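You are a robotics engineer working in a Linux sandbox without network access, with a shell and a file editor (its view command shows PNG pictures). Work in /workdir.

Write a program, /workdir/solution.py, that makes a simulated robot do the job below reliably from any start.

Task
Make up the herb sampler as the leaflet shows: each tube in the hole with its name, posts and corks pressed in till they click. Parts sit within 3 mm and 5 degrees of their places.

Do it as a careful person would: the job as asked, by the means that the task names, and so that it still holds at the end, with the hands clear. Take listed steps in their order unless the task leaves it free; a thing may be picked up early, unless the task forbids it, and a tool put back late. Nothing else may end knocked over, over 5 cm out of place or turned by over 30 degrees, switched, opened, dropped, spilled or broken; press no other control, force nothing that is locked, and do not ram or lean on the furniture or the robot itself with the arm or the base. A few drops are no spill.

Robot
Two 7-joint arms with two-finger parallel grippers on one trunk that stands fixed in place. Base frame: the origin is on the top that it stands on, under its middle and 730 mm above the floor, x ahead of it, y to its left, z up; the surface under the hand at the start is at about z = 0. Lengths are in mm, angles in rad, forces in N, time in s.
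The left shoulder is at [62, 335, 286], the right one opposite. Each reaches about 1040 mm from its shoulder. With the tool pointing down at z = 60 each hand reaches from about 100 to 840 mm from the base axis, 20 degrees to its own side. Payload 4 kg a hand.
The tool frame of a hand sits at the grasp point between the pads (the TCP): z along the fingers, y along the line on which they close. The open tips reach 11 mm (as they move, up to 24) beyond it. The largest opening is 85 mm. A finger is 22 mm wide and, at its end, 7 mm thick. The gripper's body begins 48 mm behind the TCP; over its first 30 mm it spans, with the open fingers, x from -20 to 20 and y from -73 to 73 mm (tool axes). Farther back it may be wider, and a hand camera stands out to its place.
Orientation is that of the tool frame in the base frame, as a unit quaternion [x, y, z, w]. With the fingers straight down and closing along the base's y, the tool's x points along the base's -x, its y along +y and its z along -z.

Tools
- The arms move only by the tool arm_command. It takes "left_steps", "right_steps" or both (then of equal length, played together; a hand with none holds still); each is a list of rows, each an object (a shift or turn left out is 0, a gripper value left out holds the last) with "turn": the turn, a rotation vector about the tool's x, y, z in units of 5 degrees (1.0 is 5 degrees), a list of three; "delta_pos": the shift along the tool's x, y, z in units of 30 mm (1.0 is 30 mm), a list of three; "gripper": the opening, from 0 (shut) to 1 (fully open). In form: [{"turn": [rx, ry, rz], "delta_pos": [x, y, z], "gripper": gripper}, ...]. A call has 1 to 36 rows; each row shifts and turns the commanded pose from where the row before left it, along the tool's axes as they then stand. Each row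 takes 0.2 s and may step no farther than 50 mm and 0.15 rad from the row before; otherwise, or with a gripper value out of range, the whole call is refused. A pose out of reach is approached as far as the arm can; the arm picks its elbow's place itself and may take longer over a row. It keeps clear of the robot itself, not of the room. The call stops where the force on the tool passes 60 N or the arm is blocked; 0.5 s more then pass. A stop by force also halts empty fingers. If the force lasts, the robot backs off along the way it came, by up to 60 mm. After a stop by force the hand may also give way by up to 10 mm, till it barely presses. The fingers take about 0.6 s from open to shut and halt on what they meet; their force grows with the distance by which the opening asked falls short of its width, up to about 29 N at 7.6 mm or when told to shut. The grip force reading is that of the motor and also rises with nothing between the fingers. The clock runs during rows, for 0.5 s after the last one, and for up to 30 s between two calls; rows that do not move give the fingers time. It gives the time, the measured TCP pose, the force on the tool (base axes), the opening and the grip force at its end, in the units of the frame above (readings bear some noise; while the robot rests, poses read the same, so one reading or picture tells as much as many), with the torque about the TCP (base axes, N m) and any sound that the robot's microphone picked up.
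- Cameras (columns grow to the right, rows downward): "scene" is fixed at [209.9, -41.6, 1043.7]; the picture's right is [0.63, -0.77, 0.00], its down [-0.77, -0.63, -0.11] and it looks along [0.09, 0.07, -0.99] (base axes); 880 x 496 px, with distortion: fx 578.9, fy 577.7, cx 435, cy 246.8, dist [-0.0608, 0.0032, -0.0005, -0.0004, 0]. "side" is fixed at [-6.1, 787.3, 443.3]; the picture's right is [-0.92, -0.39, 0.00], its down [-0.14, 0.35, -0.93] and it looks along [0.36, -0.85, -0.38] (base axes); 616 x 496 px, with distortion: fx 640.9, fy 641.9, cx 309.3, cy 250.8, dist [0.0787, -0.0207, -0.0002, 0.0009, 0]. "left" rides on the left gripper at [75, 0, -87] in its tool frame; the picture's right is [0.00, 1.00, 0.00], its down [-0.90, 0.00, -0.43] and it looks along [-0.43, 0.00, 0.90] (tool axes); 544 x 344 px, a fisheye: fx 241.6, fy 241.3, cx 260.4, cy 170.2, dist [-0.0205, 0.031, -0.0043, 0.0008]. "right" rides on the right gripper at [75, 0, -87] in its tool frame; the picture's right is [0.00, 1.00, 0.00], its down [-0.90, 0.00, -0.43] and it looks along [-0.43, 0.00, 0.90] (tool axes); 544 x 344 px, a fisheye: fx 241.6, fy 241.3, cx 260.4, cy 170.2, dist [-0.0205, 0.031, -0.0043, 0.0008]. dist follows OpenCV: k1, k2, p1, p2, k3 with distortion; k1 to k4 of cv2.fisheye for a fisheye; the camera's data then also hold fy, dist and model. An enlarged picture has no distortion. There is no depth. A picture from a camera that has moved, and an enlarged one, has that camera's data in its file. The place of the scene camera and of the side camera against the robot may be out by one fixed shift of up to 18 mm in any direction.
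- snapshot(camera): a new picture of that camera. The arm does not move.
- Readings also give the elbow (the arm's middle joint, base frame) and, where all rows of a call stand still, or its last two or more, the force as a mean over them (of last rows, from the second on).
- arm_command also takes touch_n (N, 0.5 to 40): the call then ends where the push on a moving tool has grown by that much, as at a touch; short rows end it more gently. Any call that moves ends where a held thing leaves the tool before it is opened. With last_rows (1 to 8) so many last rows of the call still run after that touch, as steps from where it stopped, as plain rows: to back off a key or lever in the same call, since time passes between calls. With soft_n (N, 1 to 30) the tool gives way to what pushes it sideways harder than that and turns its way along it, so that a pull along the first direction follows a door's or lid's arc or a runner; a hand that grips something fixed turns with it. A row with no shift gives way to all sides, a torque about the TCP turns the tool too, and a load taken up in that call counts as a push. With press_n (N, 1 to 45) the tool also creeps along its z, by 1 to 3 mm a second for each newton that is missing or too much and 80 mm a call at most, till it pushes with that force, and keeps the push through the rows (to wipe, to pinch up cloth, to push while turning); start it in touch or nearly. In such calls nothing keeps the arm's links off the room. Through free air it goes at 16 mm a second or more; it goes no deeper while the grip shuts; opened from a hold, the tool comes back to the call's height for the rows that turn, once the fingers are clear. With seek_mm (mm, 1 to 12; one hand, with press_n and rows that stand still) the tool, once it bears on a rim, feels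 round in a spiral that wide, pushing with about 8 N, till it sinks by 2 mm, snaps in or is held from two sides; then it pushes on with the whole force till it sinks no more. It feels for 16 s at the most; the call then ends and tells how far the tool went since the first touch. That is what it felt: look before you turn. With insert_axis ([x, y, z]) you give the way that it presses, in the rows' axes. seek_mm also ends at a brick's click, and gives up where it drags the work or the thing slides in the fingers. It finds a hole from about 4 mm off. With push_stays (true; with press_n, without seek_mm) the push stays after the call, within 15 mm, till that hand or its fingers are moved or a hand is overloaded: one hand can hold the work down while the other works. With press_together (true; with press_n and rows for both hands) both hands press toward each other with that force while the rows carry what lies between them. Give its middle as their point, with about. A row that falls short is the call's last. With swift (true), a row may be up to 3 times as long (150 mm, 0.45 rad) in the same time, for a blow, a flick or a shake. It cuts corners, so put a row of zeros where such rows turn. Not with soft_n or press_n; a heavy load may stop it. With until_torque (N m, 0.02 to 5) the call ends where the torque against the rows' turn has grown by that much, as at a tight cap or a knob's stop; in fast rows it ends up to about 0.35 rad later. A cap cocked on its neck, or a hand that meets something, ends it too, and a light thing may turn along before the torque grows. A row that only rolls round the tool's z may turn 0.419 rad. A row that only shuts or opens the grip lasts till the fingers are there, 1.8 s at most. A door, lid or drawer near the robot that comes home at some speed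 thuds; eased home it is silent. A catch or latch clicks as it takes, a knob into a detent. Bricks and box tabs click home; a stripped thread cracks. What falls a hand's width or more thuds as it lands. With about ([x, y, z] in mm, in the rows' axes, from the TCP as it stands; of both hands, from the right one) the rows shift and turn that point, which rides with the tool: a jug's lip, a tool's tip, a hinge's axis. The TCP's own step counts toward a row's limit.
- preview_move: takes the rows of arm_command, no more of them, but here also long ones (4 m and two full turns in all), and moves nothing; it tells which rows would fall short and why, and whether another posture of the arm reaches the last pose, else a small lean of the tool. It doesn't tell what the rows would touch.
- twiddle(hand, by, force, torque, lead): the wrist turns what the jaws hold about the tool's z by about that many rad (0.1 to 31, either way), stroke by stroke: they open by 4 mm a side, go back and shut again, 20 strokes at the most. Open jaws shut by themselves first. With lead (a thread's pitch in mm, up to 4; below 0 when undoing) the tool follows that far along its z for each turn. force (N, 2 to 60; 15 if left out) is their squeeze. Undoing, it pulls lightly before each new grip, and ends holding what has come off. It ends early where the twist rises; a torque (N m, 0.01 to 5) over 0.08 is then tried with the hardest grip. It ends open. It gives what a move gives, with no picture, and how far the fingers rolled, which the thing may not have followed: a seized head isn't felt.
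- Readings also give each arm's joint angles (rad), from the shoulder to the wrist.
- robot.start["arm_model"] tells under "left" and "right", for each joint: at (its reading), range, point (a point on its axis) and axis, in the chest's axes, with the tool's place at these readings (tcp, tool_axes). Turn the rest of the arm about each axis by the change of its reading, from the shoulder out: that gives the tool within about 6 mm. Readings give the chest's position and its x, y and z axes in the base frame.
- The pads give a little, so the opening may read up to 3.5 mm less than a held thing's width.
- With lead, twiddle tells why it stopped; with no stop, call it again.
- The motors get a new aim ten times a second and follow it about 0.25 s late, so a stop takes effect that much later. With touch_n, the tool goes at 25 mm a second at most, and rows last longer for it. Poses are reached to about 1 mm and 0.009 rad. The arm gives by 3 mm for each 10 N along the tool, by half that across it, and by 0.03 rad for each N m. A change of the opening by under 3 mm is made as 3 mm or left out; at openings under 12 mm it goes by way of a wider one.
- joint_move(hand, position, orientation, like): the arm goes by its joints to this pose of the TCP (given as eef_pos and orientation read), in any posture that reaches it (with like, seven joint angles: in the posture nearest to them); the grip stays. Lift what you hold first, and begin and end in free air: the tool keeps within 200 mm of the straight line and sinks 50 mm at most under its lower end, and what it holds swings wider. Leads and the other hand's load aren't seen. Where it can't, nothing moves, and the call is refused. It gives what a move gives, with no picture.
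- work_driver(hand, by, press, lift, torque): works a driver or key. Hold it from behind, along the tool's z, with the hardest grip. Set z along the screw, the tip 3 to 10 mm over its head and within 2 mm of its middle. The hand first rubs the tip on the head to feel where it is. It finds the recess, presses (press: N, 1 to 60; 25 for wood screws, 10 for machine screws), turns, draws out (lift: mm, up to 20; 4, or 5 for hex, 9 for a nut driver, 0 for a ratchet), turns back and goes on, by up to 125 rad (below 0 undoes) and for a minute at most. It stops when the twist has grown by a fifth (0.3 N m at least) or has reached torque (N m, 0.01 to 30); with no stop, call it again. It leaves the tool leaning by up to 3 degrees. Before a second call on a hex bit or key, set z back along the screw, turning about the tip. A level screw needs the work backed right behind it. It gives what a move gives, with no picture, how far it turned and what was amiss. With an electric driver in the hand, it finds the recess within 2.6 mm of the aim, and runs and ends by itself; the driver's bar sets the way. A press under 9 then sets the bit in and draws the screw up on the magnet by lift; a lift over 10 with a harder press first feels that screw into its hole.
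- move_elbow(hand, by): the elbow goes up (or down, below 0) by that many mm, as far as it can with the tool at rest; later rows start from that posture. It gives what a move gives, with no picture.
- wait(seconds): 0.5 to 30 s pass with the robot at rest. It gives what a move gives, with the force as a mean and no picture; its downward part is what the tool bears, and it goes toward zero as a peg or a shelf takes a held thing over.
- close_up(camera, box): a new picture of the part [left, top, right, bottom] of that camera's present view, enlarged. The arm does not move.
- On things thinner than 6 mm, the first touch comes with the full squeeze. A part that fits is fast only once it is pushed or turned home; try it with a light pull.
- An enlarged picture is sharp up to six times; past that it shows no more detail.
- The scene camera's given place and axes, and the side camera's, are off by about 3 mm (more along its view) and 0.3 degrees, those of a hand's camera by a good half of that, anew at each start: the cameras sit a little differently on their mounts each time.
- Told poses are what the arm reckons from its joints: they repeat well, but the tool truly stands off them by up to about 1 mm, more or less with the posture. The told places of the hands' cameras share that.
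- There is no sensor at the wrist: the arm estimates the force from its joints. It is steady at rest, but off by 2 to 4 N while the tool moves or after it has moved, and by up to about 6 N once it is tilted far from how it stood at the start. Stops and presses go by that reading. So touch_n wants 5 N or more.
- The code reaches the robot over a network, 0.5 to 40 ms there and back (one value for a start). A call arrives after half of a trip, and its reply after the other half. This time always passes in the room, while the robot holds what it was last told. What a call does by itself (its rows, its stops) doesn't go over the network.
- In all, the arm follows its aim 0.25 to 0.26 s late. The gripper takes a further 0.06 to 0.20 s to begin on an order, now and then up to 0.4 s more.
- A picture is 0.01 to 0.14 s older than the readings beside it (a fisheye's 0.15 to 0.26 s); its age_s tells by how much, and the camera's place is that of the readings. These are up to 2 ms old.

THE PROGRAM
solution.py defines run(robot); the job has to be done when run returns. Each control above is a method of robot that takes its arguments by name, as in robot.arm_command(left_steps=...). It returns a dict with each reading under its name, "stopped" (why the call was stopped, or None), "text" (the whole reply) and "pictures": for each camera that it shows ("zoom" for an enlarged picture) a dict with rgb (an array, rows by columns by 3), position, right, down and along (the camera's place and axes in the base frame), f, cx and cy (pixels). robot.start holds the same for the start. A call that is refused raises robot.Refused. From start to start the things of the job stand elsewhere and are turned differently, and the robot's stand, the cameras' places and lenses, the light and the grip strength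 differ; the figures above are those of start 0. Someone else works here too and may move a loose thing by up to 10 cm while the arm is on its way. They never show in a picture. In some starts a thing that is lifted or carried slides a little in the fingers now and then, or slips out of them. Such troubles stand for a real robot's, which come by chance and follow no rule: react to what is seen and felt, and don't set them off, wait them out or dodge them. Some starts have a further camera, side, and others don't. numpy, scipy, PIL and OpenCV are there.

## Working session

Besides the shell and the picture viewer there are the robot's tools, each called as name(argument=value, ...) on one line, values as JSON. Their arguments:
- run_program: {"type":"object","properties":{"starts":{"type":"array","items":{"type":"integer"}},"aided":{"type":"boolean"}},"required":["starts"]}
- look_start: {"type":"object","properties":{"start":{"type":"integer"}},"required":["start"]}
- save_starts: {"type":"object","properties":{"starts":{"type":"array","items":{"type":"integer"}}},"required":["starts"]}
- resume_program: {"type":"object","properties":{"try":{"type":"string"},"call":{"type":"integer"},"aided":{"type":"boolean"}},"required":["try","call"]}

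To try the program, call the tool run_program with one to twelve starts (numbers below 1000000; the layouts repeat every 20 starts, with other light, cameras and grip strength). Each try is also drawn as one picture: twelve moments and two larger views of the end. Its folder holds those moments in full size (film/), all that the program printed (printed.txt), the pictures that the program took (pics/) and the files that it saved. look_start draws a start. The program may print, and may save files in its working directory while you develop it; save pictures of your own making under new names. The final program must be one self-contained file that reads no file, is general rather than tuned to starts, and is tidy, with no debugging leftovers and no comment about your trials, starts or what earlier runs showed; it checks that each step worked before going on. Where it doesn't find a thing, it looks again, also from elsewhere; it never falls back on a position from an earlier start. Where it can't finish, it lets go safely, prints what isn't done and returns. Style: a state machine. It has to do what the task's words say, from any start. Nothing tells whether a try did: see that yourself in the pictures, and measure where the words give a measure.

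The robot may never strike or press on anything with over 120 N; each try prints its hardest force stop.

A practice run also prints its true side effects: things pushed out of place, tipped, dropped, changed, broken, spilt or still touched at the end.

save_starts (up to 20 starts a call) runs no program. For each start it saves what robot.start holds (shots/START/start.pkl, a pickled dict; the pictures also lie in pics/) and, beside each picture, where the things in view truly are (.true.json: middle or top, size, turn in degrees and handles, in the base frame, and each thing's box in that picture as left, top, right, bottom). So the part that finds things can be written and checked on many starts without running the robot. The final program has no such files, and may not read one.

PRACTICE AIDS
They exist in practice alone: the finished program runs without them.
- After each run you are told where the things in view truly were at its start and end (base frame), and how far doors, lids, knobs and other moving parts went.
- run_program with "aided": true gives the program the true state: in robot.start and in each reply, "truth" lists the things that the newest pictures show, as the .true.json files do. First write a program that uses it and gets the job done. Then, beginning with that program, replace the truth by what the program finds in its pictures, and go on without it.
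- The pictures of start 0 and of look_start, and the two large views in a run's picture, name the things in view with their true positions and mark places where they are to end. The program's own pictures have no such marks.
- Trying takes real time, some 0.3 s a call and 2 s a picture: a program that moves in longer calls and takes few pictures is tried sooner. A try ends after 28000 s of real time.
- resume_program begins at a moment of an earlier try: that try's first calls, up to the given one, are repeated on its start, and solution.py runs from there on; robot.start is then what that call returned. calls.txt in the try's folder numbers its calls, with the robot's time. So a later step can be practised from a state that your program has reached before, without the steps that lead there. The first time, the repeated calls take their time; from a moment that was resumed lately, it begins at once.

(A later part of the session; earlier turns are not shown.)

```bash
cd /workdir; wc -l src/*.py dev/*; cat src/a_geometry.py src/b_vision.py
```

```text
   272 src/a_geometry.py
   240 src/b_vision.py
   408 src/c_arm.py
   166 src/d_survey.py
   165 src/e_plan.py
   450 src/f_job.py
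     2 dev/build.sh
    45 dev/collect.py
    14 dev/collect2.py
    71 dev/debug.py
    53 dev/dv.py
    26 dev/e1.py
    19 dev/e2.py
    58 dev/kin.py
     3 dev/last.sh
    56 dev/lib.py
    29 dev/meas.py
     1 dev/model.py
    13 dev/t1.py
    21 dev/t10.py
    11 dev/t2.py
    10 dev/t3.py
    18 dev/t4.py
    21 dev/t5.py
    15 dev/t6.py
    25 dev/t7.py
     6 dev/t8.py
    16 dev/t9.py
    18 dev/tools.py
     3 dev/vv.sh
  2255 total
"""Make up the herb sampler in the leaflet's order: posts, rail, tubes, corks.

The parts are found and measured by matching their outlines in enlarged pictures. A planner
picks the hand, the grasp and the way, and puts a part down to take it anew where one grasp
can't bring it into its place. The class Job at the end is the state machine.
Lengths are in mm; angles are in degrees unless they are joint angles or rotation vectors.
"""
import itertools
from dataclasses import dataclass, replace

import cv2
import numpy as np
from scipy.optimize import least_squares, linear_sum_assignment
from scipy.spatial.transform import Rotation

X, Y, UP = np.eye(3)


class Trouble(Exception):
    """A step did not work."""


# ---------------------------------------------------------------- geometry

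def norm(v):
    return np.linalg.norm(v, axis=-1)


def unit(v):
    v = np.asarray(v, float)
    return v / np.maximum(norm(v), 1e-9)[..., None]


def rotation(vector):
    return cv2.Rodrigues(np.asarray(vector, float))[0]


def rotation_vector(R):
    return Rotation.from_matrix(R).as_rotvec()


def heading(yaw):
    return np.array([np.cos(np.radians(yaw)), np.sin(np.radians(yaw)), 0.0])


def azimuth(v):
    return np.degrees(np.arctan2(v[1], v[0]))


def wrap(angle):
    return (angle + 180) % 360 - 180


def leaning(yaw, pitch=0.0):
    """Axes whose z leans from the vertical toward the heading yaw."""
    return rotation(np.radians(yaw) * UP) @ rotation([0, np.radians(pitch), 0])


class Pose:
    """A place p with axes R."""

    def __init__(self, p=(0, 0, 0), R=np.eye(3)):
        self.p, self.R = np.array(p, float), R

    def __matmul__(self, other):
        return Pose(self.world(other.p), self.R @ other.R)

    def world(self, points):
        return np.asarray(points) @ self.R.T + self.p

    def local(self, points):
        return (points - self.p) @ self.R

    def inverse(self):
        return Pose(-self.p @ self.R, self.R.T)

    def moved(self, shift, turn=(0, 0, 0)):
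        """Shifted, and turned about its own place, in the outer axes."""
        return Pose(self.p + shift, rotation(turn) @ self.R)

    def apart(self, other):
        return norm(self.p - other.p), np.degrees(norm(rotation_vector(self.R.T @ other.R)))

    @property
    def axis(self):
        return self.R[:, 2]


# ---------------------------------------------------------------- shapes

def circle(centre, radius, step):
    """Points and tangents of a level circle."""
    angle = np.linspace(0, 2 * np.pi, 2 * max(5, round(np.pi * radius / step)), endpoint=False)
    out = np.c_[np.cos(angle), np.sin(angle), 0 * angle]
    return np.asarray(centre) + radius * out, np.c_[-out[:, 1], out[:, 0], out[:, 2]]


def line(a, b, step):
    a, b = np.asarray(a, float), np.asarray(b, float)
    count = max(1, round(norm(b - a) / step))
    return a + np.outer((np.arange(count) + 0.5) / count, b - a), np.tile(unit(b - a), (count, 1))


def edge_rows(points, tangents, weight):
    """Outline samples as rows of place, tangent and weight."""
    return np.c_[points, tangents, np.broadcast_to(weight, len(points))]


class Turned:
    """A solid of revolution: its profile of (radius, height) from bottom to top, and circles
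    (radius, height) that show on its top."""

    def __init__(self, name, profile, marks=()):
        self.name, self.profile, self.marks = name, np.array(profile, float), marks
        self.radius, self.top = self.profile.max(0)
        self.size = np.hypot(self.radius, self.top)
        self.sides = np.diff(self.profile, axis=0)
        self.normals = unit(self.sides[:, ::-1] * [1, -1])
        heights = np.linspace(-1, 1, 2 + int(self.top / 4)) * (self.top - 5)
        self.balls = np.c_[np.outer(heights, UP), self.radius_at(heights)]

    def height(self, pitch):
        """How high its middle is when it rests with its axis leaning by pitch."""
        return (self.profile @ [abs(np.sin(np.radians(pitch))), -np.cos(np.radians(pitch))]).max()

    def radius_at(self, z):
        return np.interp(z, self.profile[:, 1], self.profile[:, 0], left=-1, right=-1)

    def distance(self, points):
        r, z = np.hypot(points[..., 0], points[..., 1]), points[..., 2]
        offset = np.stack([r, z], -1)[..., None, :] - self.profile[:-1]
        share = np.clip((offset * self.sides).sum(-1) / (self.sides ** 2).sum(-1), 0, 1)
        gap = norm(offset - share[..., None] * self.sides).min(-1)
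        return np.where(r < self.radius_at(z), -gap, gap)

    def flanks(self, eye, low, high, step):
        """The two lines along which the eye grazes the side between two profile points."""
        nr, nz = unit([high[1] - low[1], low[0] - high[0]])
        cosine = (nr * low[0] + nz * (low[1] - eye[2])) / (nr * norm(eye[:2]) + 1e-9)
        for sign in (-1, 1) if abs(cosine) < 1 else ():
            out = heading(azimuth(eye) + sign * np.degrees(np.arccos(cosine)))
            yield line(low[0] * out + low[1] * UP, high[0] * out + high[1] * UP, step)

    def outline(self, eye, step):
        rows = [edge_rows(*circle(z * UP, r, step), 0.7) for r, z in self.marks]
        for k, (r, z) in enumerate(self.profile[1:-1]):
            points, tangents = circle(z * UP, r, step)
            sight = unit(eye - points)
            sight = np.c_[(sight[:, :2] * points[:, :2]).sum(1) / r, sight[:, 2]]
            below, above = (sight @ self.normals[k:k + 2].T > 0).T
            crease = 0.5 * (1 - self.normals[k] @ self.normals[k + 1])
            rows.append(edge_rows(points, tangents, (below ^ above) + crease * (below & above)))
        for low, high in zip(self.profile, self.profile[1:]):
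            if high[1] - low[1] > 2:
                rows += [edge_rows(*flank, 1) for flank in self.flanks(eye, low, high, step)]
        rows = np.vstack(rows)
        rows = rows[rows[:, 6] > 0]
        rays = rows[:, :3] + np.geomspace(0.7, 2 * self.size, 14)[:, None, None] * unit(
            eye - rows[:, :3])
        inside = np.hypot(rays[..., 0], rays[..., 1]) < self.radius_at(rays[..., 2]) - 0.1
        return rows[~inside.any(0)]


class Tube(Turned):
    """A glass tube; what shows best is its coloured band and the herbs in it."""
    BAND, BAND_RADIUS, HERBS, HERB_RADIUS = (17.0, 37.0), 12.7, 37.3, 10.8

    def __init__(self):
        super().__init__('tube', [(0, -57.5), (12.5, -57.5), (12.5, 57.5), (0, 57.5)])

    def outline(self, eye, step):
        r, band, rows = self.radius, self.BAND_RADIUS, []
        for radius, z, weight, all_round in (
                (band, self.BAND[0], 1, False), (band, self.BAND[1], 1, False),
                (self.HERB_RADIUS, self.HERBS, 1, eye[2] > self.HERBS),
                (r, self.top, 0.4, True), (r, -self.top, 0.3, False)):
            points, tangents = circle(z * UP, radius, step)
            front = ((eye - points)[:, :2] * points[:, :2]).sum(1) > 0
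            rows.append(edge_rows(points, tangents, weight)[front | all_round])
        levels = (-self.top, *self.BAND, self.top)
        for low, high, radius, weight in zip(levels, levels[1:], (r, band, r), (0.4, 1, 0.4)):
            rows += [edge_rows(*flank, weight)
                     for flank in self.flanks(eye, (radius, low), (radius, high), step)]
        return np.vstack(rows)

    def colour_spots(self, eye):
        """Places on the band that face the eye."""
        return np.array([self.radius * heading(azimuth(eye) + turn) + z * UP
                         for turn in range(-50, 51, 10)
                         for z in np.linspace(self.BAND[0] + 3, self.BAND[1] - 3, 5)])


class Plate:
    """A flat box, with circles (x, y, height over the top, radius) that show on it."""

    def __init__(self, name, size, marks=(), corner=0.0):
        self.name, self.half, self.marks, self.corner = name, np.array(size) / 2, marks, corner
        self.radius, self.top, self.size = self.half[1], self.half[2], norm(self.half)
        ball = max(self.top, self.radius / 5)
        spread = [np.linspace(ball - h, h - ball, 1 + int(h / ball)) for h in self.half[:2]]
        self.balls = np.array([(x, y, 0, ball) for x, y in itertools.product(*spread)])

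    def height(self, pitch):
        return self.top

    def distance(self, points):
        out = np.abs(points) - self.half
        return norm(np.maximum(out, 0)) + np.minimum(out.max(-1), 0)

    def outline(self, eye, step):
        top = np.copysign(self.top, eye[2]) * UP
        rows = [edge_rows(*circle(top + place, r, min(step, r / 2)), 1) for *place, r in self.marks]
        for k, sign in itertools.product((0, 1), (-1, 1)):
            middle = sign * self.half[k] * np.eye(3)[k]
            reach = (self.half[1 - k] - self.corner) * np.eye(3)[1 - k]
            points, tangents = line(middle - reach, middle + reach, 1.5 * step)
            shows = sign * eye[k] - self.half[k] > 0.1 * abs(eye[2])
            rows.append(edge_rows(points + top, tangents, 0.5 if shows else 1))
            if shows:
                rows.append(edge_rows(points - top, tangents, 0.5))
        return np.vstack(rows)


TUBE_HOLES = (-84, -42, 0, 42, 84)
POST_HOLES = (-118, 118)
LABEL_ROW = -24
CUP_PLACES = ((200, 0), (260, 0), (200, 70), (260, 70), (320, 70))
RING_PLACES = ((-200, -70), (-260, -70))
BOARD = Plate('board', (720, 240, 10), [(*place, 28, 19.5) for place in CUP_PLACES] +
              [(*place, 10, r) for place in RING_PLACES for r in (5.75, 11.5)])
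BASE = Plate('base', (270, 64, 22),
             [(x, 0, 0, 13.3) for x in TUBE_HOLES] + [(x, 0, 0, 5.2) for x in POST_HOLES], 4)
RAIL = Plate('rail', (270, 42, 12),
             [(x, 0, 0, 13.3) for x in TUBE_HOLES] + [(x, 0, 0, 5.7) for x in POST_HOLES], 4)
LEAFLET = Plate('leaflet', (420, 300, 2))
POST = Turned('post', [(0, -35), (3.8, -35), (5, -33.8), (5, -24), (9, -24), (9, 24), (5, 24),
                       (5, 33.8), (3.8, 35), (0, 35)])
CORK = Turned('cork', [(0, -13), (8.2, -13), (10, -11), (10, -0.5), (13.94, -0.5), (13.94, 11),
                       (12.5, 13), (0, 13)])
TUBE = Tube()
CUP = Turned('cup', [(0, -14), (19.5, -14), (19.5, 14), (0, 14)], [(13.5, 14)])
RING = Turned('ring', [(0, -5), (11.5, -5), (11.5, 5), (0, 5)], [(5.75, 5)])
BOARD_TOP = 2 * BOARD.top

# The parts in the leaflet's order, with their middles (x, z) in the axes of the base.
SEATS = {POST: [(x, 35.0) for x in POST_HOLES], RAIL: [(0, 65.0)],
         TUBE: [(x, 57.0) for x in TUBE_HOLES], CORK: [(x, 115.5) for x in TUBE_HOLES]}


@dataclass(eq=False)
class Thing:
    shape: object
    pose: Pose
    score: float = 0.0          # how well its outline matched when last seen
    hues: object = None         # of a tube: how far its colour is from that of each label
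    herb: int = None            # of a tube: the number of the label that it belongs to
    top_known: bool = True      # of a post: whether its axis is known to point to its top
    seat: int = None            # the number of the place in the rack where it is
    done: bool = False

    def at(self, pose):
        return replace(self, pose=pose)

    def distance(self, points):
        return self.shape.distance(self.pose.local(points))

    def balls(self):
        return np.c_[self.pose.world(self.shape.balls[:, :3]), self.shape.balls[:, 3]]

    def outline(self, eye, step):
        rows = self.shape.outline(self.pose.local(eye), step)
        return self.pose.world(rows[:, :3]), rows[:, 3:6] @ self.pose.R.T, rows[:, 6]


# ---------------------------------------------------------------- seeing

COLOUR_AXES = np.array([[0.3, 0.5, 0.2], [0.8, -0.8, 0.0], [0.3, 0.3, -0.6]], np.float32)
LINEAR_LIGHT = (np.arange(256, dtype=np.float32) / 255) ** np.float32(2.2)
FAINT_EDGE = 0.11
NO_BALLS = np.zeros((0, 4))


def sample(image, pixels):
    pixels = pixels.astype(np.float32)
    return cv2.remap(image, pixels[..., 0], pixels[..., 1], cv2.INTER_LINEAR)


def edge_tensor(rgb, blur):
    """The products xx, xy, yy of the colour gradient, and what they come to at a faint edge."""
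    image = cv2.GaussianBlur(cv2.transform(cv2.LUT(rgb, LINEAR_LIGHT), COLOUR_AXES), (0, 0), blur)
    gx, gy = (cv2.Sobel(image, cv2.CV_32F, *order, scale=2.5 * blur / 8)
              for order in ((1, 0), (0, 1)))
    faint = FAINT_EDGE * (image[..., 0] + 0.012)
    return np.dstack([(gx * gx).sum(2), (gx * gy).sum(2), (gy * gy).sum(2), faint * faint])


def edge_across(tensor, nx, ny):
    """The contrast across a direction, and from 0 to 1 how surely an edge runs square to it."""
    xx, xy, yy, faint = np.moveaxis(tensor, -1, 0)
    across = np.maximum(nx * nx * xx + 2 * nx * ny * xy + ny * ny * yy, 0)
    share = across / (xx + yy + 1e-12)
    return np.sqrt(across), across / (across + faint + 1e-12) * share * share * share


class View:
    """A picture and its camera. fix corrects the camera's told pose; blockers are balls
    (x, y, z, radius) that hide what lies behind them."""

    def __init__(self, picture, fix=Pose(), blockers=NO_BALLS):
        self.picture, self.blockers = picture, blockers
        self.rgb = np.ascontiguousarray(picture['rgb'], np.uint8)
        axes = np.array([picture[name] for name in ('right', 'down', 'along')], float).T
        self.pose = fix @ Pose(picture['position'], axes)
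        self.size = np.array(self.rgb.shape[1::-1])
        self.tensor = None

    def project(self, points):
        data = self.picture
        x, y, z = np.moveaxis(self.pose.local(points), -1, 0)
        if data.get('model') == 'fisheye':
            off_axis = np.hypot(x, y) + 1e-9
            angle = np.arctan2(off_axis, z)
            gain = angle * np.polyval(np.r_[data['dist'][::-1], 1], angle ** 2) / off_axis
        else:
            gain = 1 / np.maximum(z, 1)
            if data.get('dist') is not None:
                gain = gain * np.polyval([*data['dist'][1::-1], 1], (x * x + y * y) * gain ** 2)
        return np.stack([x * gain * data['f'] + data['cx'],
                         y * gain * data.get('fy', data['f']) + data['cy']], -1)

    def pixel(self, point):
        """How many mm a pixel spans at a point."""
        return norm(point - self.pose.p) / self.picture['f']

    def covers(self, points, border=3):
        pixels = self.project(points)
        return ((pixels > border) & (pixels < self.size - 1 - border)).all(-1)

    def shows(self, points, blockers=NO_BALLS):
        balls = np.vstack([self.blockers, blockers])
        rays, centres = points - self.pose.p, balls[:, :3] - self.pose.p
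        along = unit(rays) @ centres.T
        depth = balls[:, 3] ** 2 - (centres ** 2).sum(1) + along ** 2
        hidden = (depth > 0) & (along > 0) & (along < norm(rays)[:, None])
        return self.covers(points) & ~hidden.any(1)

    def colours(self, points):
        return sample(self.rgb, self.project(points)[None])[0].astype(float)

    def edges_near(self, points, tangents, reach):
        """For each outline point its normal in the picture, and the offsets (in pixels) and
        strengths of the edges that cross that normal."""
        if self.tensor is None:
            self.tensor = edge_tensor(self.rgb, 1.1)
        pixels = self.project(points)
        normals = unit(self.project(points + 0.1 * tangents) - pixels)[:, ::-1] * [1, -1]
        offsets = np.arange(-np.ceil(reach) - 2, np.ceil(reach) + 3)
        strip = sample(self.tensor, pixels[:, None] + offsets[:, None] * normals[:, None])
        contrast, sure = edge_across(strip, normals[:, :1], normals[:, 1:])
        before, here, after = contrast[:, :-2], contrast[:, 1:-1], contrast[:, 2:]
        peak = (here > before) & (here >= after)
        shift = 0.5 * (after - before) / np.maximum(2 * here - before - after, 1e-12)
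        return normals, offsets[1:-1] + peak * shift, peak * sure[:, 1:-1]


def enlarged(robot, camera, lens, points, margin):
    """A close-up of the part of a camera's present view, lens, that holds the points."""
    points = np.reshape(points, (-1, 3))
    pixels = np.clip(lens.project(points), 0, lens.size)
    border = max(margin / lens.pixel(points.mean(0)), 4)
    low = np.maximum(pixels.min(0) - border, 0)
    high = np.minimum(pixels.max(0) + border, lens.size)
    return robot.close_up(camera=camera, box=[int(v) for v in (*low, *high)])['pictures']['zoom']


def search(view, templates, low, high, cell, least, count):
    """Slide things that stand at x = y = 0 over an area of the table and return the best hits."""
    eye, level = view.pose.p, np.mean([t.pose.p[2] for t in templates])
    outlines = [t.outline(eye - [*(low + high) / 2, 0], 4 * cell)[0] for t in templates]
    relief = max(np.abs(points[:, 2] - level).max() for points in outlines)
    slant = 1.2 * norm(np.maximum(abs(low - eye[:2]), abs(high - eye[:2]))) / (eye[2] - level)
    rim = int((max(norm(o[:, :2]).max() for o in outlines) + 2 * relief * slant) / cell) + 4
    cells = np.ceil((high - low) / cell).astype(int)
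    maps = edge_maps(view, low - rim * cell, cells + 2 * rim, cell, level)
    window = max(20, int(2 * (eye[2] - level) / relief))
    best, which = np.zeros(cells, np.float32), np.zeros(cells, int)
    for xs, ys in itertools.product(*(np.array_split(np.arange(n), -(-n // window))
                                      for n in cells)):
        anchor = np.r_[low + cell * np.array([xs.mean(), ys.mean()]), 0]
        area = np.s_[xs[0]:xs[-1] + 1, ys[0]:ys[-1] + 1]
        for number, template in enumerate(templates):
            spots, bins, weights = flat_outline(template, eye - anchor, level, 3 * cell)
            corners = np.clip(np.round(spots / cell).astype(int), -rim, rim) + rim + [xs[0], ys[0]]
            total = np.zeros((len(xs), len(ys)), np.float32)
            for (i, j), k, weight in zip(corners, bins, weights / weights.sum()):
                cv2.scaleAdd(maps[k, i:i + len(xs), j:j + len(ys)], weight, total, total)
            which[area][total > best[area]] = number
            best[area] = np.maximum(best[area], total)
    peaks = np.argwhere((best >= cv2.dilate(best, np.ones((9, 9)))) & (best > least))
    hits = []
    for i, j in sorted(peaks, key=lambda peak: -best[tuple(peak)])[:count]:
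        template = templates[which[i, j]]
        hits.append(template.at(template.pose.moved(np.r_[low + cell * np.array([i, j]), 0])))
    return hits


def edge_maps(view, low, cells, cell, level):
    """The picture laid onto a level plane: how sure an edge is in each of eight directions."""
    fine = int(np.clip(round(cell / view.pixel(np.r_[low + cells * cell / 2, level])), 2, 4))
    xs, ys = (start + cell * ((np.arange(n * fine) + 0.5) / fine - 0.5)
              for start, n in zip(low, cells))
    plane = np.stack(np.meshgrid(xs, ys, [level], indexing='ij'), -1)[:, :, 0]
    tensor = edge_tensor(sample(view.rgb, view.project(plane)), 1.0)
    tensor *= cv2.erode(view.covers(plane).astype(np.uint8), np.ones((7, 7)))[..., None]
    maps = []
    for angle in np.arange(8, dtype=np.float32) * np.float32(np.pi / 8):
        sure = cv2.dilate(edge_across(tensor, np.cos(angle), -np.sin(angle))[1], np.ones((3, 3)))
        maps.append(cv2.GaussianBlur(cv2.resize(sure, None, fx=1 / fine, fy=1 / fine,
                                                interpolation=cv2.INTER_AREA), (0, 0), 0.6))
    return np.array(maps)


def flat_outline(thing, eye, level, step):
    """A thing's outline as the eye throws it onto a level plane, with each piece's direction."""
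    points, tangents, weights = thing.outline(eye, step)
    spots, ahead = ((eye + (p - eye) * (eye[2] - level) / (eye[2] - p[:, 2:]))[:, :2]
                    for p in (points, points + 0.1 * tangents))
    bins = np.round(np.arctan2(*(ahead - spots).T[::-1]) / (np.pi / 8)).astype(int) % 8
    return spots, bins, weights


def freedoms(shifts=(), turns=()):
    """The ways in which a thing may be off, as rows of shift and turn of the likely size."""
    return np.array([np.r_[v, 0, 0, 0] for v in shifts] +
                    [np.r_[0, 0, 0, np.radians(v)] for v in turns])


def fit(views, thing, ways, reach, blockers=NO_BALLS):
    """Move a thing along the given ways, by about reach at most, till its outline lies on the
    pictures' edges. Returns it with the share of its outline that matched as its score."""
    finest = max(0.12, 0.8 * min(view.pixel(thing.pose.p) for view in views))
    step = np.clip(thing.shape.size / 40, 0.8, 3.0)
    amounts, fitted = np.zeros(len(ways)), thing
    widths = np.geomspace(max(reach / 5, 2 * finest), finest, 4)
    for width in widths:
        wide = width == widths[0]
        parts = [edge_evidence(view, fitted, ways, step, 1.3 * reach if wide else 4 * width, width,
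                               blockers) for view in views]
        parts = [part for part in parts if part]
        if not parts:
            return replace(thing, score=0.0)
        change = best_guess(parts, len(ways)) if wide else np.zeros(len(ways))
        for _ in range(5):
            matrix, pull = np.eye(len(ways)), -amounts
            for slopes, offsets, strengths, weights in parts:
                near = strengths * np.exp(-0.5 * (offsets - (slopes @ change)[:, None]) ** 2)
                share = near * (0.3 * weights / (near.sum(1) + 0.1))[:, None]
                matrix = matrix + slopes.T @ (slopes * share.sum(1)[:, None])
                pull = pull + slopes.T @ (share * offsets).sum(1)
            change = np.linalg.solve(matrix, pull)
        amounts = amounts + change
        fitted = thing.at(thing.pose.moved(*np.split(amounts @ ways, 2)))
    matched = sum(weights @ (strengths * np.exp(-(offsets - (slopes @ change)[:, None]) ** 2 / 8))
                  .max(1) for slopes, offsets, strengths, weights in parts)
    fitted.score = matched / (sum(part[3].sum() for part in parts) + 8)
    return fitted


def edge_evidence(view, thing, ways, step, reach, width, blockers):
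    """How each outline point moves with each way, and the edges near it, in units of width."""
    points, tangents, weights = thing.outline(view.pose.p, step)
    seen = view.shows(points, blockers)
    if seen.sum() < 12:
        return None
    points, pixel = points[seen], view.pixel(thing.pose.p)
    normals, offsets, strengths = view.edges_near(points, tangents[seen], reach / pixel)
    motions = ways[:, None, :3] + np.cross(ways[:, None, 3:], points - thing.pose.p)
    slopes = ((view.project(points + 0.01 * motions) - view.project(points)) * normals).sum(2) * 100
    scale = min(pixel / width, 1.25)
    return slopes.T * scale, offsets * scale, strengths, weights[seen]


def best_guess(parts, size):
    """Of many guesses at how far a thing is off, the one that puts most outline on edges."""
    guesses = np.random.default_rng(0).normal(size=(1500, size)) * np.linspace(0, 1.3, 1500)[:, None]
    merit = -0.002 * (guesses ** 2).sum(1) * sum(part[3].sum() for part in parts)
    for slopes, offsets, strengths, weights in parts:
        span = int(2 * np.abs(offsets).max()) + 4
        grid = np.arange(-span, span + 1) / 2
        table = (strengths[:, None] * np.exp(-0.5 * (offsets[:, None] - grid[:, None]) ** 2)).max(2)
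        index = np.clip(np.round(2 * guesses @ slopes.T).astype(int) + span, 0, 2 * span)
        merit += table[np.arange(len(table)), index] @ weights
    return guesses[np.argmax(merit)]


def mount_error(tools, sightings):
    """How a hand camera sits off its told place, in the tool's axes, from where the base seemed
    to be at several tool poses."""
    ends = np.outer(POST_HOLES, (1, 0, 0)) + BASE.top * UP
    first = Pose([*sightings[0].p[:2], BOARD_TOP + BASE.top],
                 leaning(azimuth(sightings[0].R[:, 0])))

    def error(x):
        return Pose(x[:3], rotation(x[3:6]))

    def misfit(x):
        base = first.moved([x[6], x[7], 0], x[8] * UP).world(ends)
        gaps = [(tool @ error(x) @ tool.inverse() @ seen).world(ends) - base
                for tool, seen in zip(tools, sightings)]
        return np.r_[np.ravel(gaps) / 0.25, x[:3] / 4, x[3:6] / 0.004]

    return error(least_squares(misfit, np.zeros(9)).x)
```

```bash
cd /workdir; cat src/c_arm.py
```

```text
# ---------------------------------------------------------------- arms

FULL_OPENING = 85.0
ROW_SHIFT, ROW_TURN, MOST_ROWS = 45.0, 0.14, 36
SWIVELS = np.radians([0, -20, 20, -40, 40])
HIGH_UP = 330.0


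class Dropped(Trouble):
    """The held part has left the fingers."""

    def __init__(self, thing):
        super().__init__(f'a {thing.shape.name} slipped out of the fingers')
        self.thing = thing


def tool_axes(yaw, tilt=0.0):
    """The tool with its camera toward the heading yaw + 180 and its wrist leaning toward yaw."""
    return leaning(yaw, tilt) @ np.diag([-1.0, 1.0, -1.0])


def tool_angles(R):
    yaw = azimuth(R[:, 1]) - 90
    return yaw, np.degrees(np.arctan2(-R[:, 2] @ heading(yaw), -R[2, 2]))


def fingertip(opening):
    """How far the fingertips reach beyond the TCP."""
    return np.sqrt(57.15 ** 2 - (opening / 2 - 5.9) ** 2) - 32.85


def hand_balls(opening):
    """Fingers, body, camera and wrist as balls (x, y, z, radius) in the tool's axes."""
    y, tip = opening / 2, fingertip(opening)
    side = [(x, y + 3.5, tip - back, 3.5) for x in (-8.5, 0, 8.5) for back in (2.5, 9, 16, 23, 30)]
    for sign in (-1, 1):
        side += [(11 * sign, y + 8, tip - 45, 9), (5 * sign, y + 23, tip - 52, 11),
                 (11 * sign, y / 2 + 10, tip / 2 - 61, 9)]
    side += [(0, y / 2 + 42, tip / 2 - 64, 15), (0, 55, -80, 17), (0, 20, -72, 24),
             (48, 24, -175, 33)]
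    middle = [(81, 0, -100, 27), (55, 0, -125, 20)] + [(0, 0, -z, 48) for z in range(112, 320, 33)]
    return np.vstack([side, np.array(side) * [1, -1, 1, 1], middle])


def carried(balls, places, axes):
    """The balls for each of many tool poses."""
    centres = places[:, None] + balls[:, :3] @ axes.transpose(0, 2, 1)
    return np.dstack([centres, np.tile(balls[:, 3], (len(places), 1))])


def stacked(poses):
    return np.array([pose.p for pose in poses]), np.array([pose.R for pose in poses])


class Chain:
    """The joints of one arm."""
    UPPER, FORE, WRIST = 420.8, 314.4, 309.5

    def __init__(self, model, chest):
        self.limits = np.array(model['range'])
        moved, points, axes = Pose(chest), [], []
        for angle, point, axis in zip(model['at'], model['point'], model['axis']):
            points.append(moved.world(point))
            axes.append(moved.R @ axis)
            moved = moved @ Pose(point, rotation(-angle * unit(axis))) @ Pose(-np.array(point))
        self.signs = np.sign(np.array(axes)[:, 1:].sum(1))
        self.shoulder = np.r_[points[0][:2], points[1][2]]
        self.stretched = moved.R @ np.array(model['tool_axes']).T

    def postures(self, places, axes):
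        """Joint angles and elbows for each tool pose and each of several elbow places."""
        wrists = (places - self.WRIST * axes[:, :, 2])[:, None]
        span, chord = norm(wrists - self.shoulder)[..., None], unit(wrists - self.shoulder)
        side = unit(np.cross(UP, chord))
        out = np.cos(SWIVELS)[:, None] * np.cross(chord, side) + np.sin(SWIVELS)[:, None] * side
        along = np.clip((span ** 2 + self.UPPER ** 2 - self.FORE ** 2) / (2 * span * self.UPPER),
                        -1, 1)
        upper = along * chord + np.sqrt(1 - along ** 2) * out
        elbows = self.shoulder + self.UPPER * upper
        fore, hinge = unit(wrists - elbows), np.cross(out, chord)
        first, second = (np.stack([np.cross(hinge, z), hinge, z], -1) for z in (upper, fore))
        hand = second.swapaxes(-1, -2) @ (axes @ self.stretched.T)[:, None]
        bend = np.arccos(np.clip((upper * fore).sum(-1, keepdims=True), -1, 1))
        shoulder = self.euler(first, (upper * chord)[..., :2].sum(-1))
        return np.concatenate([shoulder, bend, self.euler(hand, 1)], -1) * self.signs, elbows

    @staticmethod
    def euler(M, sense):
        """Turns about z, y and z again that make up M, the middle one of the given sense."""
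        sign = np.where(sense < 0, -1, 1)
        return np.stack([np.arctan2(sign * M[..., 1, 2], sign * M[..., 0, 2]),
                         sign * np.arccos(np.clip(M[..., 2, 2], -1, 1)),
                         np.arctan2(sign * M[..., 2, 1], -sign * M[..., 2, 0])], -1)

    def best_postures(self, places, axes):
        """For each pose one posture, its elbow, and its room to the joints' ends and dead points."""
        joints, elbows = self.postures(places, axes)
        room = np.minimum(joints - self.limits[:, 0], self.limits[:, 1] - joints).min(-1)
        room = np.minimum(room, np.minimum(abs(joints[..., 3]) - 0.4, abs(joints[..., 5]) - 0.2))
        best = np.arange(len(places)), np.argmax(np.minimum(room, 0.3) - 0.2 * abs(SWIVELS), 1)
        return joints[best], elbows[best], room[best]

    def link_balls(self, elbows, wrists):
        share = np.linspace(0, 1, 5)[:, None, None]
        centres = np.vstack([elbows + 0.6 * share[1:] * (self.shoulder - elbows),
                             elbows + share * (wrists - elbows)]).swapaxes(0, 1)
        return np.dstack([centres, np.full(centres.shape[:2], 62.0)])


class Room:
    """Where everything is, and what the arms have to keep clear of."""
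    FAR_WALL, RIGHT_WALL = 410.0, 680.0     # from the board's middle
    MAST = np.array([(0, 0, z, 70.0) for z in range(50, 800, 90)])

    def __init__(self):
        self.things, self.arms, self.board, self.base = [], [], None, None
        self.clicked = False

    def all(self, shape):
        return [thing for thing in self.things if thing.shape is shape]

    def rack(self):
        return [self.base] + [thing for thing in self.things if thing.seat is not None]

    def move_rack(self, pose):
        change = pose @ self.base.pose.inverse()
        for thing in self.rack():
            thing.pose = change @ thing.pose

    def seat(self, shape, number):
        """Where a part is to end."""
        x, z = SEATS[shape][number]
        return self.base.pose @ Pose([x, 0, z])

    def free_seats(self, shape, but=None):
        taken = {thing.seat for thing in self.all(shape) if thing is not but}
        numbers = [number for number in range(len(SEATS[shape])) if number not in taken]
        if shape is CORK:
            return [tube.seat for tube in self.all(TUBE) if tube.done and tube.seat in numbers]
        return numbers

    def inside(self, point):
        """How far a point lies within the board's edges, seen from above."""
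        return float((BOARD.half - abs(self.board.pose.local(point)))[:2].min())

    def clearance(self, balls, skip=()):
        """The least gap between each set of balls and the loose things, 40 mm at most."""
        centres, radii = balls[..., :3], balls[..., 3]
        gaps = np.full(radii.shape, 40.0)
        for thing in self.things:
            if thing not in skip:
                near = norm(centres - thing.pose.p) - radii < thing.shape.size + 40
                gaps[near] = np.minimum(gaps[near], thing.distance(centres[near]) - radii[near])
        return gaps.min(-1)

    def fixed_clearance(self, balls, arm):
        """The same for the table, the board, the walls, the mast and the other arm."""
        centres = balls[..., :3]
        gaps = centres[..., 2]
        if self.board:
            x, y, _ = np.moveaxis(self.board.pose.local(centres), -1, 0)
            gaps = np.min([gaps, self.board.distance(centres), x + self.RIGHT_WALL,
                           y + self.FAR_WALL], axis=0)
        for ball in np.vstack([self.MAST] + [a.bulk for a in self.arms if a is not arm]):
            gaps = np.minimum(gaps, norm(centres - ball[:3]) - ball[3])
        return (gaps - balls[..., 3]).min(-1)


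class Arm:
    """One arm with its gripper and camera."""

    def __init__(self, robot, name, room):
        self.robot, self.name, self.room = robot, name, room
        self.chain = Chain(robot.start['arm_model'][name], robot.start['chest position'])
        self.load = None        # the held part, its pose in the tool's axes
        self.load_width = 0.0
        self.read(robot.start)
        self.stay()
        self.lens = robot.start['pictures'][name]
        self.lens_pose = self.pose
        self.mount_error = Pose()
        self.rest = np.array([380, np.copysign(460, self.chain.shoulder[1]), 300])

    def read(self, reply):
        def value(key):
            return np.array(reply[f'{self.name}_{key}'], float)
        self.pose = Pose(value('eef_pos'), Rotation.from_quat(value('orientation')).as_matrix())
        self.joints, self.elbow = value('joint angles'), value('elbow')
        self.opening = float(value('gripper_width'))
        self.room.clicked |= any(text.startswith('heard') and ('snap' in text or 'click' in text)
                                 for text in reply.get('text', '').splitlines())

    def balls(self, pose=None):
        return carried(hand_balls(self.opening), *stacked([pose or self.pose]))[0]

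    def stay(self):
        """Note the room that the arm takes up while the other one works."""
        spine = self.pose.world([(0, 0, -z) for z in (30, 130, 220, Chain.WRIST)])
        self.bulk = np.vstack([np.c_[spine, [95, 115, 80, 70]],
                               self.chain.link_balls(self.elbow[None], spine[-1:])[0]])

    # -- moving

    def command(self, rows, **options):
        reply = self.robot.arm_command(**{f'{self.name}_steps': rows}, **options)
        self.read(reply)
        if self.load and self.opening < self.load_width - 5:
            lost, self.load = self.load, None
            raise Dropped(lost.at(self.pose @ lost.pose))
        return reply['stopped']

    def rows(self, poses, step=ROW_SHIFT):
        rows, here = [], self.pose
        for goal in poses:
            turn, shift = rotation_vector(here.R.T @ goal.R), goal.p - here.p
            count = max(1, int(np.ceil(max(norm(shift) / step, norm(turn) / ROW_TURN))))
            for k in range(count):
                axes = here.R @ rotation(turn * k / count)
                rows.append({'delta_pos': (shift @ axes / count / 30).tolist(),
                             'turn': (np.degrees(turn) / count / 5).tolist()})
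            here = goal
        return rows

    def move(self, *poses, opening=None):
        """Straight from pose to pose, through free air."""
        rows = self.rows(poses)
        if opening is not None:
            rows[0]['gripper'] = opening / FULL_OPENING
        for first in range(0, len(rows), MOST_ROWS):
            stopped = self.command(rows[first:first + MOST_ROWS])
            if stopped:
                raise Trouble(f'the {self.name} arm stopped: {stopped}')
        if self.pose.apart(poses[-1])[0] > 3:
            self.command(self.rows(poses[-1:])[:MOST_ROWS])

    def rise(self, height):
        self.move(self.pose.moved(height * UP))

    def feel(self, goal, force, step):
        """Slowly toward a pose; tells whether the tool met something on the way."""
        step = max(step, norm(goal.p - self.pose.p) / (MOST_ROWS - 1))
        return bool(self.command(self.rows([goal], step), touch_n=force))

    def push(self, goal, force):
        """Down to a pose and on against what is there, till the push has grown to a force.
        Returns how far above the pose the tool ends."""
        self.feel(goal.moved(-(3 + 0.45 * force) * UP), force, 1.4)
        return self.pose.p[2] - goal.p[2]

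    def grip(self, opening):
        self.command([{'gripper': opening / FULL_OPENING}])

    def swing(self, goal):
        """To a pose by the joints, into the posture that the plans count on."""
        joints, _ = self.chain.postures(*stacked([goal]))
        for posture in joints[0]:
            try:
                self.read(self.robot.joint_move(
                    hand=self.name, position=goal.p.tolist(), like=posture.tolist(),
                    orientation=Rotation.from_matrix(goal.R).as_quat().tolist()))
                return True
            except self.robot.Refused:
                continue
        return False

    def twisted(self):
        """Whether the joints are far from the posture that the plans count on."""
        joints, _ = self.chain.postures(*stacked([self.pose]))
        return abs(joints[0] - self.joints).max(1).min() > 1.5

    def raise_elbow(self):
        top = self.chain.postures(*stacked([self.pose]))[1][0, 0]
        if norm(top - self.elbow) > 110:
            self.read(self.robot.move_elbow(hand=self.name, by=float(top[2] - self.elbow[2])))

    def travel(self, goal, opening=None):
        """To a pose over whatever is in the way."""
        self.raise_elbow()
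        for across in itertools.islice(self.paths(goal, max(opening or 0, self.opening)), 3):
            if self.can_follow(across + [goal]):
                if not self.is_at(across[0]):
                    self.move(across[0])
                self.move(*across[1:], opening=opening)
                if not self.is_at(goal):
                    self.move(goal)
                break
        if not self.is_at(goal):
            self.detour(goal)
            self.move(goal, opening=opening)
        if not self.is_at(goal):
            raise Trouble(f'the {self.name} arm did not get to {goal.p.round()}')

    def park(self):
        """Out of the way of the other arm and of the scene camera."""
        if self.twisted():
            self.detour(self.pick_yaw(self.rest))
        if norm(self.pose.p - self.rest) > 40:
            self.travel(self.pick_yaw(self.rest))
        self.stay()

    def is_at(self, goal):
        gap, angle = self.pose.apart(goal)
        return gap < 5 and angle < 3

    def can_follow(self, path):
        rows = self.rows(path)
        try:
            reply = self.robot.preview_move(**{f'{self.name}_steps': rows[:MOST_ROWS]})
        except self.robot.Refused:
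            return False
        return 'would fall short' not in reply['text']

    def detour(self, goal):
        """High up and upright, then by the joints to above the goal."""
        start, above = (Pose([*pose.p[:2], max(pose.p[2], HIGH_UP)], pose.R)
                        for pose in (self.pose, goal))
        self.move(start)
        if not self.swing(above):
            self.move(Pose(start.p, tool_axes(tool_angles(start.R)[0])))
            upright = Pose(above.p, tool_axes(tool_angles(goal.R)[0]))
            if not (self.swing(upright) or self.swing(self.pick_yaw(self.rest))
                    and self.swing(upright)):
                raise Trouble(f'the {self.name} arm finds no way to {goal.p.round()}')
            self.move(above)

    # -- planning

    def paths(self, goal, opening):
        """Clear level ways from above the hand to above a pose, the lowest first."""
        (yaw, tilt), (end_yaw, end_tilt) = tool_angles(self.pose.R), tool_angles(goal.R)
        short = wrap(end_yaw - yaw)
        lowest = max(self.pose.p[2], goal.p[2])
        for height, upright, turn in itertools.product(
                np.arange(lowest, max(lowest, HIGH_UP) + 1, 25), (0, 1),
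                (short, short - np.copysign(360, short))):
            start, end = (np.r_[pose.p[:2], height] for pose in (self.pose, goal))
            sweep = abs(tilt) + abs(end_tilt) if upright else abs(end_tilt - tilt)
            count = 1 + int(max(norm(end - start) / 42, np.hypot(turn, 1.6 * sweep) / 7.5))
            across = [Pose(start + s * (end - start), tool_axes(
                yaw + s * turn, (tilt + s * (end_tilt - tilt)) * (1 - upright * np.sin(np.pi * s))))
                for s in np.linspace(0, 1, count + 1)]
            if self.is_clear(across, goal, opening):
                yield across

    def is_clear(self, across, goal, opening):
        up, down = ([Pose(p, pose.R) for p in np.linspace(a.p, b.p, 5)] for a, b, pose in (
            (self.pose, across[0], self.pose), (across[-1], goal, goal)))
        between = [Pose((a.p + b.p) / 2, a.R) for a, b in zip(across, across[1:])]
        places, axes = stacked(up + across + down)
        joints, elbows, room = self.chain.best_postures(places, axes)
        roll = np.unwrap(np.r_[self.joints[6], joints[:, 6]])
        if room[5:].min() < 0.03 or abs(roll[6:]).max() > 3.0:
            return False
        hand = hand_balls(opening)
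        balls = np.hstack([carried(hand, places, axes),
                           self.chain.link_balls(elbows, places - Chain.WRIST * axes[:, :, 2])])
        if min(self.room.clearance(balls[1:]).min(),
               self.room.fixed_clearance(balls[1:], self).min()) < 0:
            return False
        balls = carried(np.vstack([hand, self.load.balls()]) if self.load else hand,
                        *stacked(across + between))
        return min(self.room.clearance(balls).min(),
                   self.room.fixed_clearance(balls, self).min()) > 14

    def costs(self, poses, opening, skip=(), back=None, lowest=0):
        """How awkward each tool pose is, infinite where it can't be taken. The hand comes in
        along its fingers from a distance back, or else from above."""
        places, axes = stacked(poses)
        way_in = 40 * UP if back is None else -back * axes[:, :, 2]
        joints, elbows, room = self.chain.best_postures(places, axes)
        room = np.minimum(room, self.chain.best_postures(places + way_in, axes)[2])
        costs = np.full(len(poses), np.inf)
        ok = room > 0.1
        if ok.any():
            links = self.chain.link_balls(elbows, places - Chain.WRIST * axes[:, :, 2])
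            balls = np.hstack([links[ok]] + [carried(hand_balls(opening), (places + s * way_in)[ok],
                                                     axes[ok]) for s in (0, 0.4, 1)])
            gap = self.room.clearance(balls, skip)
            free = (gap > 1.5) & (self.room.fixed_clearance(balls, self) > lowest)
            costs[ok] = np.where(free, 3 * np.maximum(1 - gap / 12, 0) ** 2, np.inf)
        backward = np.maximum(0.25 - joints[:, 1] * self.chain.signs[1], 0)
        return costs + 6 * np.maximum(0.5 - room, 0) ** 2 + 2 * backward

    def effort(self, poses):
        """How far the joints have to go to each pose."""
        return norm(self.chain.best_postures(*stacked(poses))[0] - self.joints)

    def pick_yaw(self, place):
        """The handiest upright tool pose at a place."""
        poses = [Pose(place, tool_axes(yaw)) for yaw in range(0, 360, 15)]
        return poses[np.argmin(self.costs(poses, self.opening) + 0.2 * self.effort(poses))]

    # -- looking

    def look(self, things=(), margin=10.0):
        """An enlarged picture of things and of margin mm around them, or else the whole view."""
        self.read(self.robot.wait(seconds=0.5))
        lens = View(self.lens, self.pose @ self.lens_pose.inverse())
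        if len(things):
            points = np.vstack([thing.outline(lens.pose.p, 5)[0] for thing in things])
            picture = enlarged(self.robot, self.name, lens, points, margin)
        else:
            picture = self.robot.snapshot(camera=self.name)['pictures'][self.name]
        balls = self.balls()
        return View(picture, self.pose @ self.mount_error @ self.pose.inverse(),
                    balls[norm(balls[:, :3] - lens.pose.p) > 45])
```

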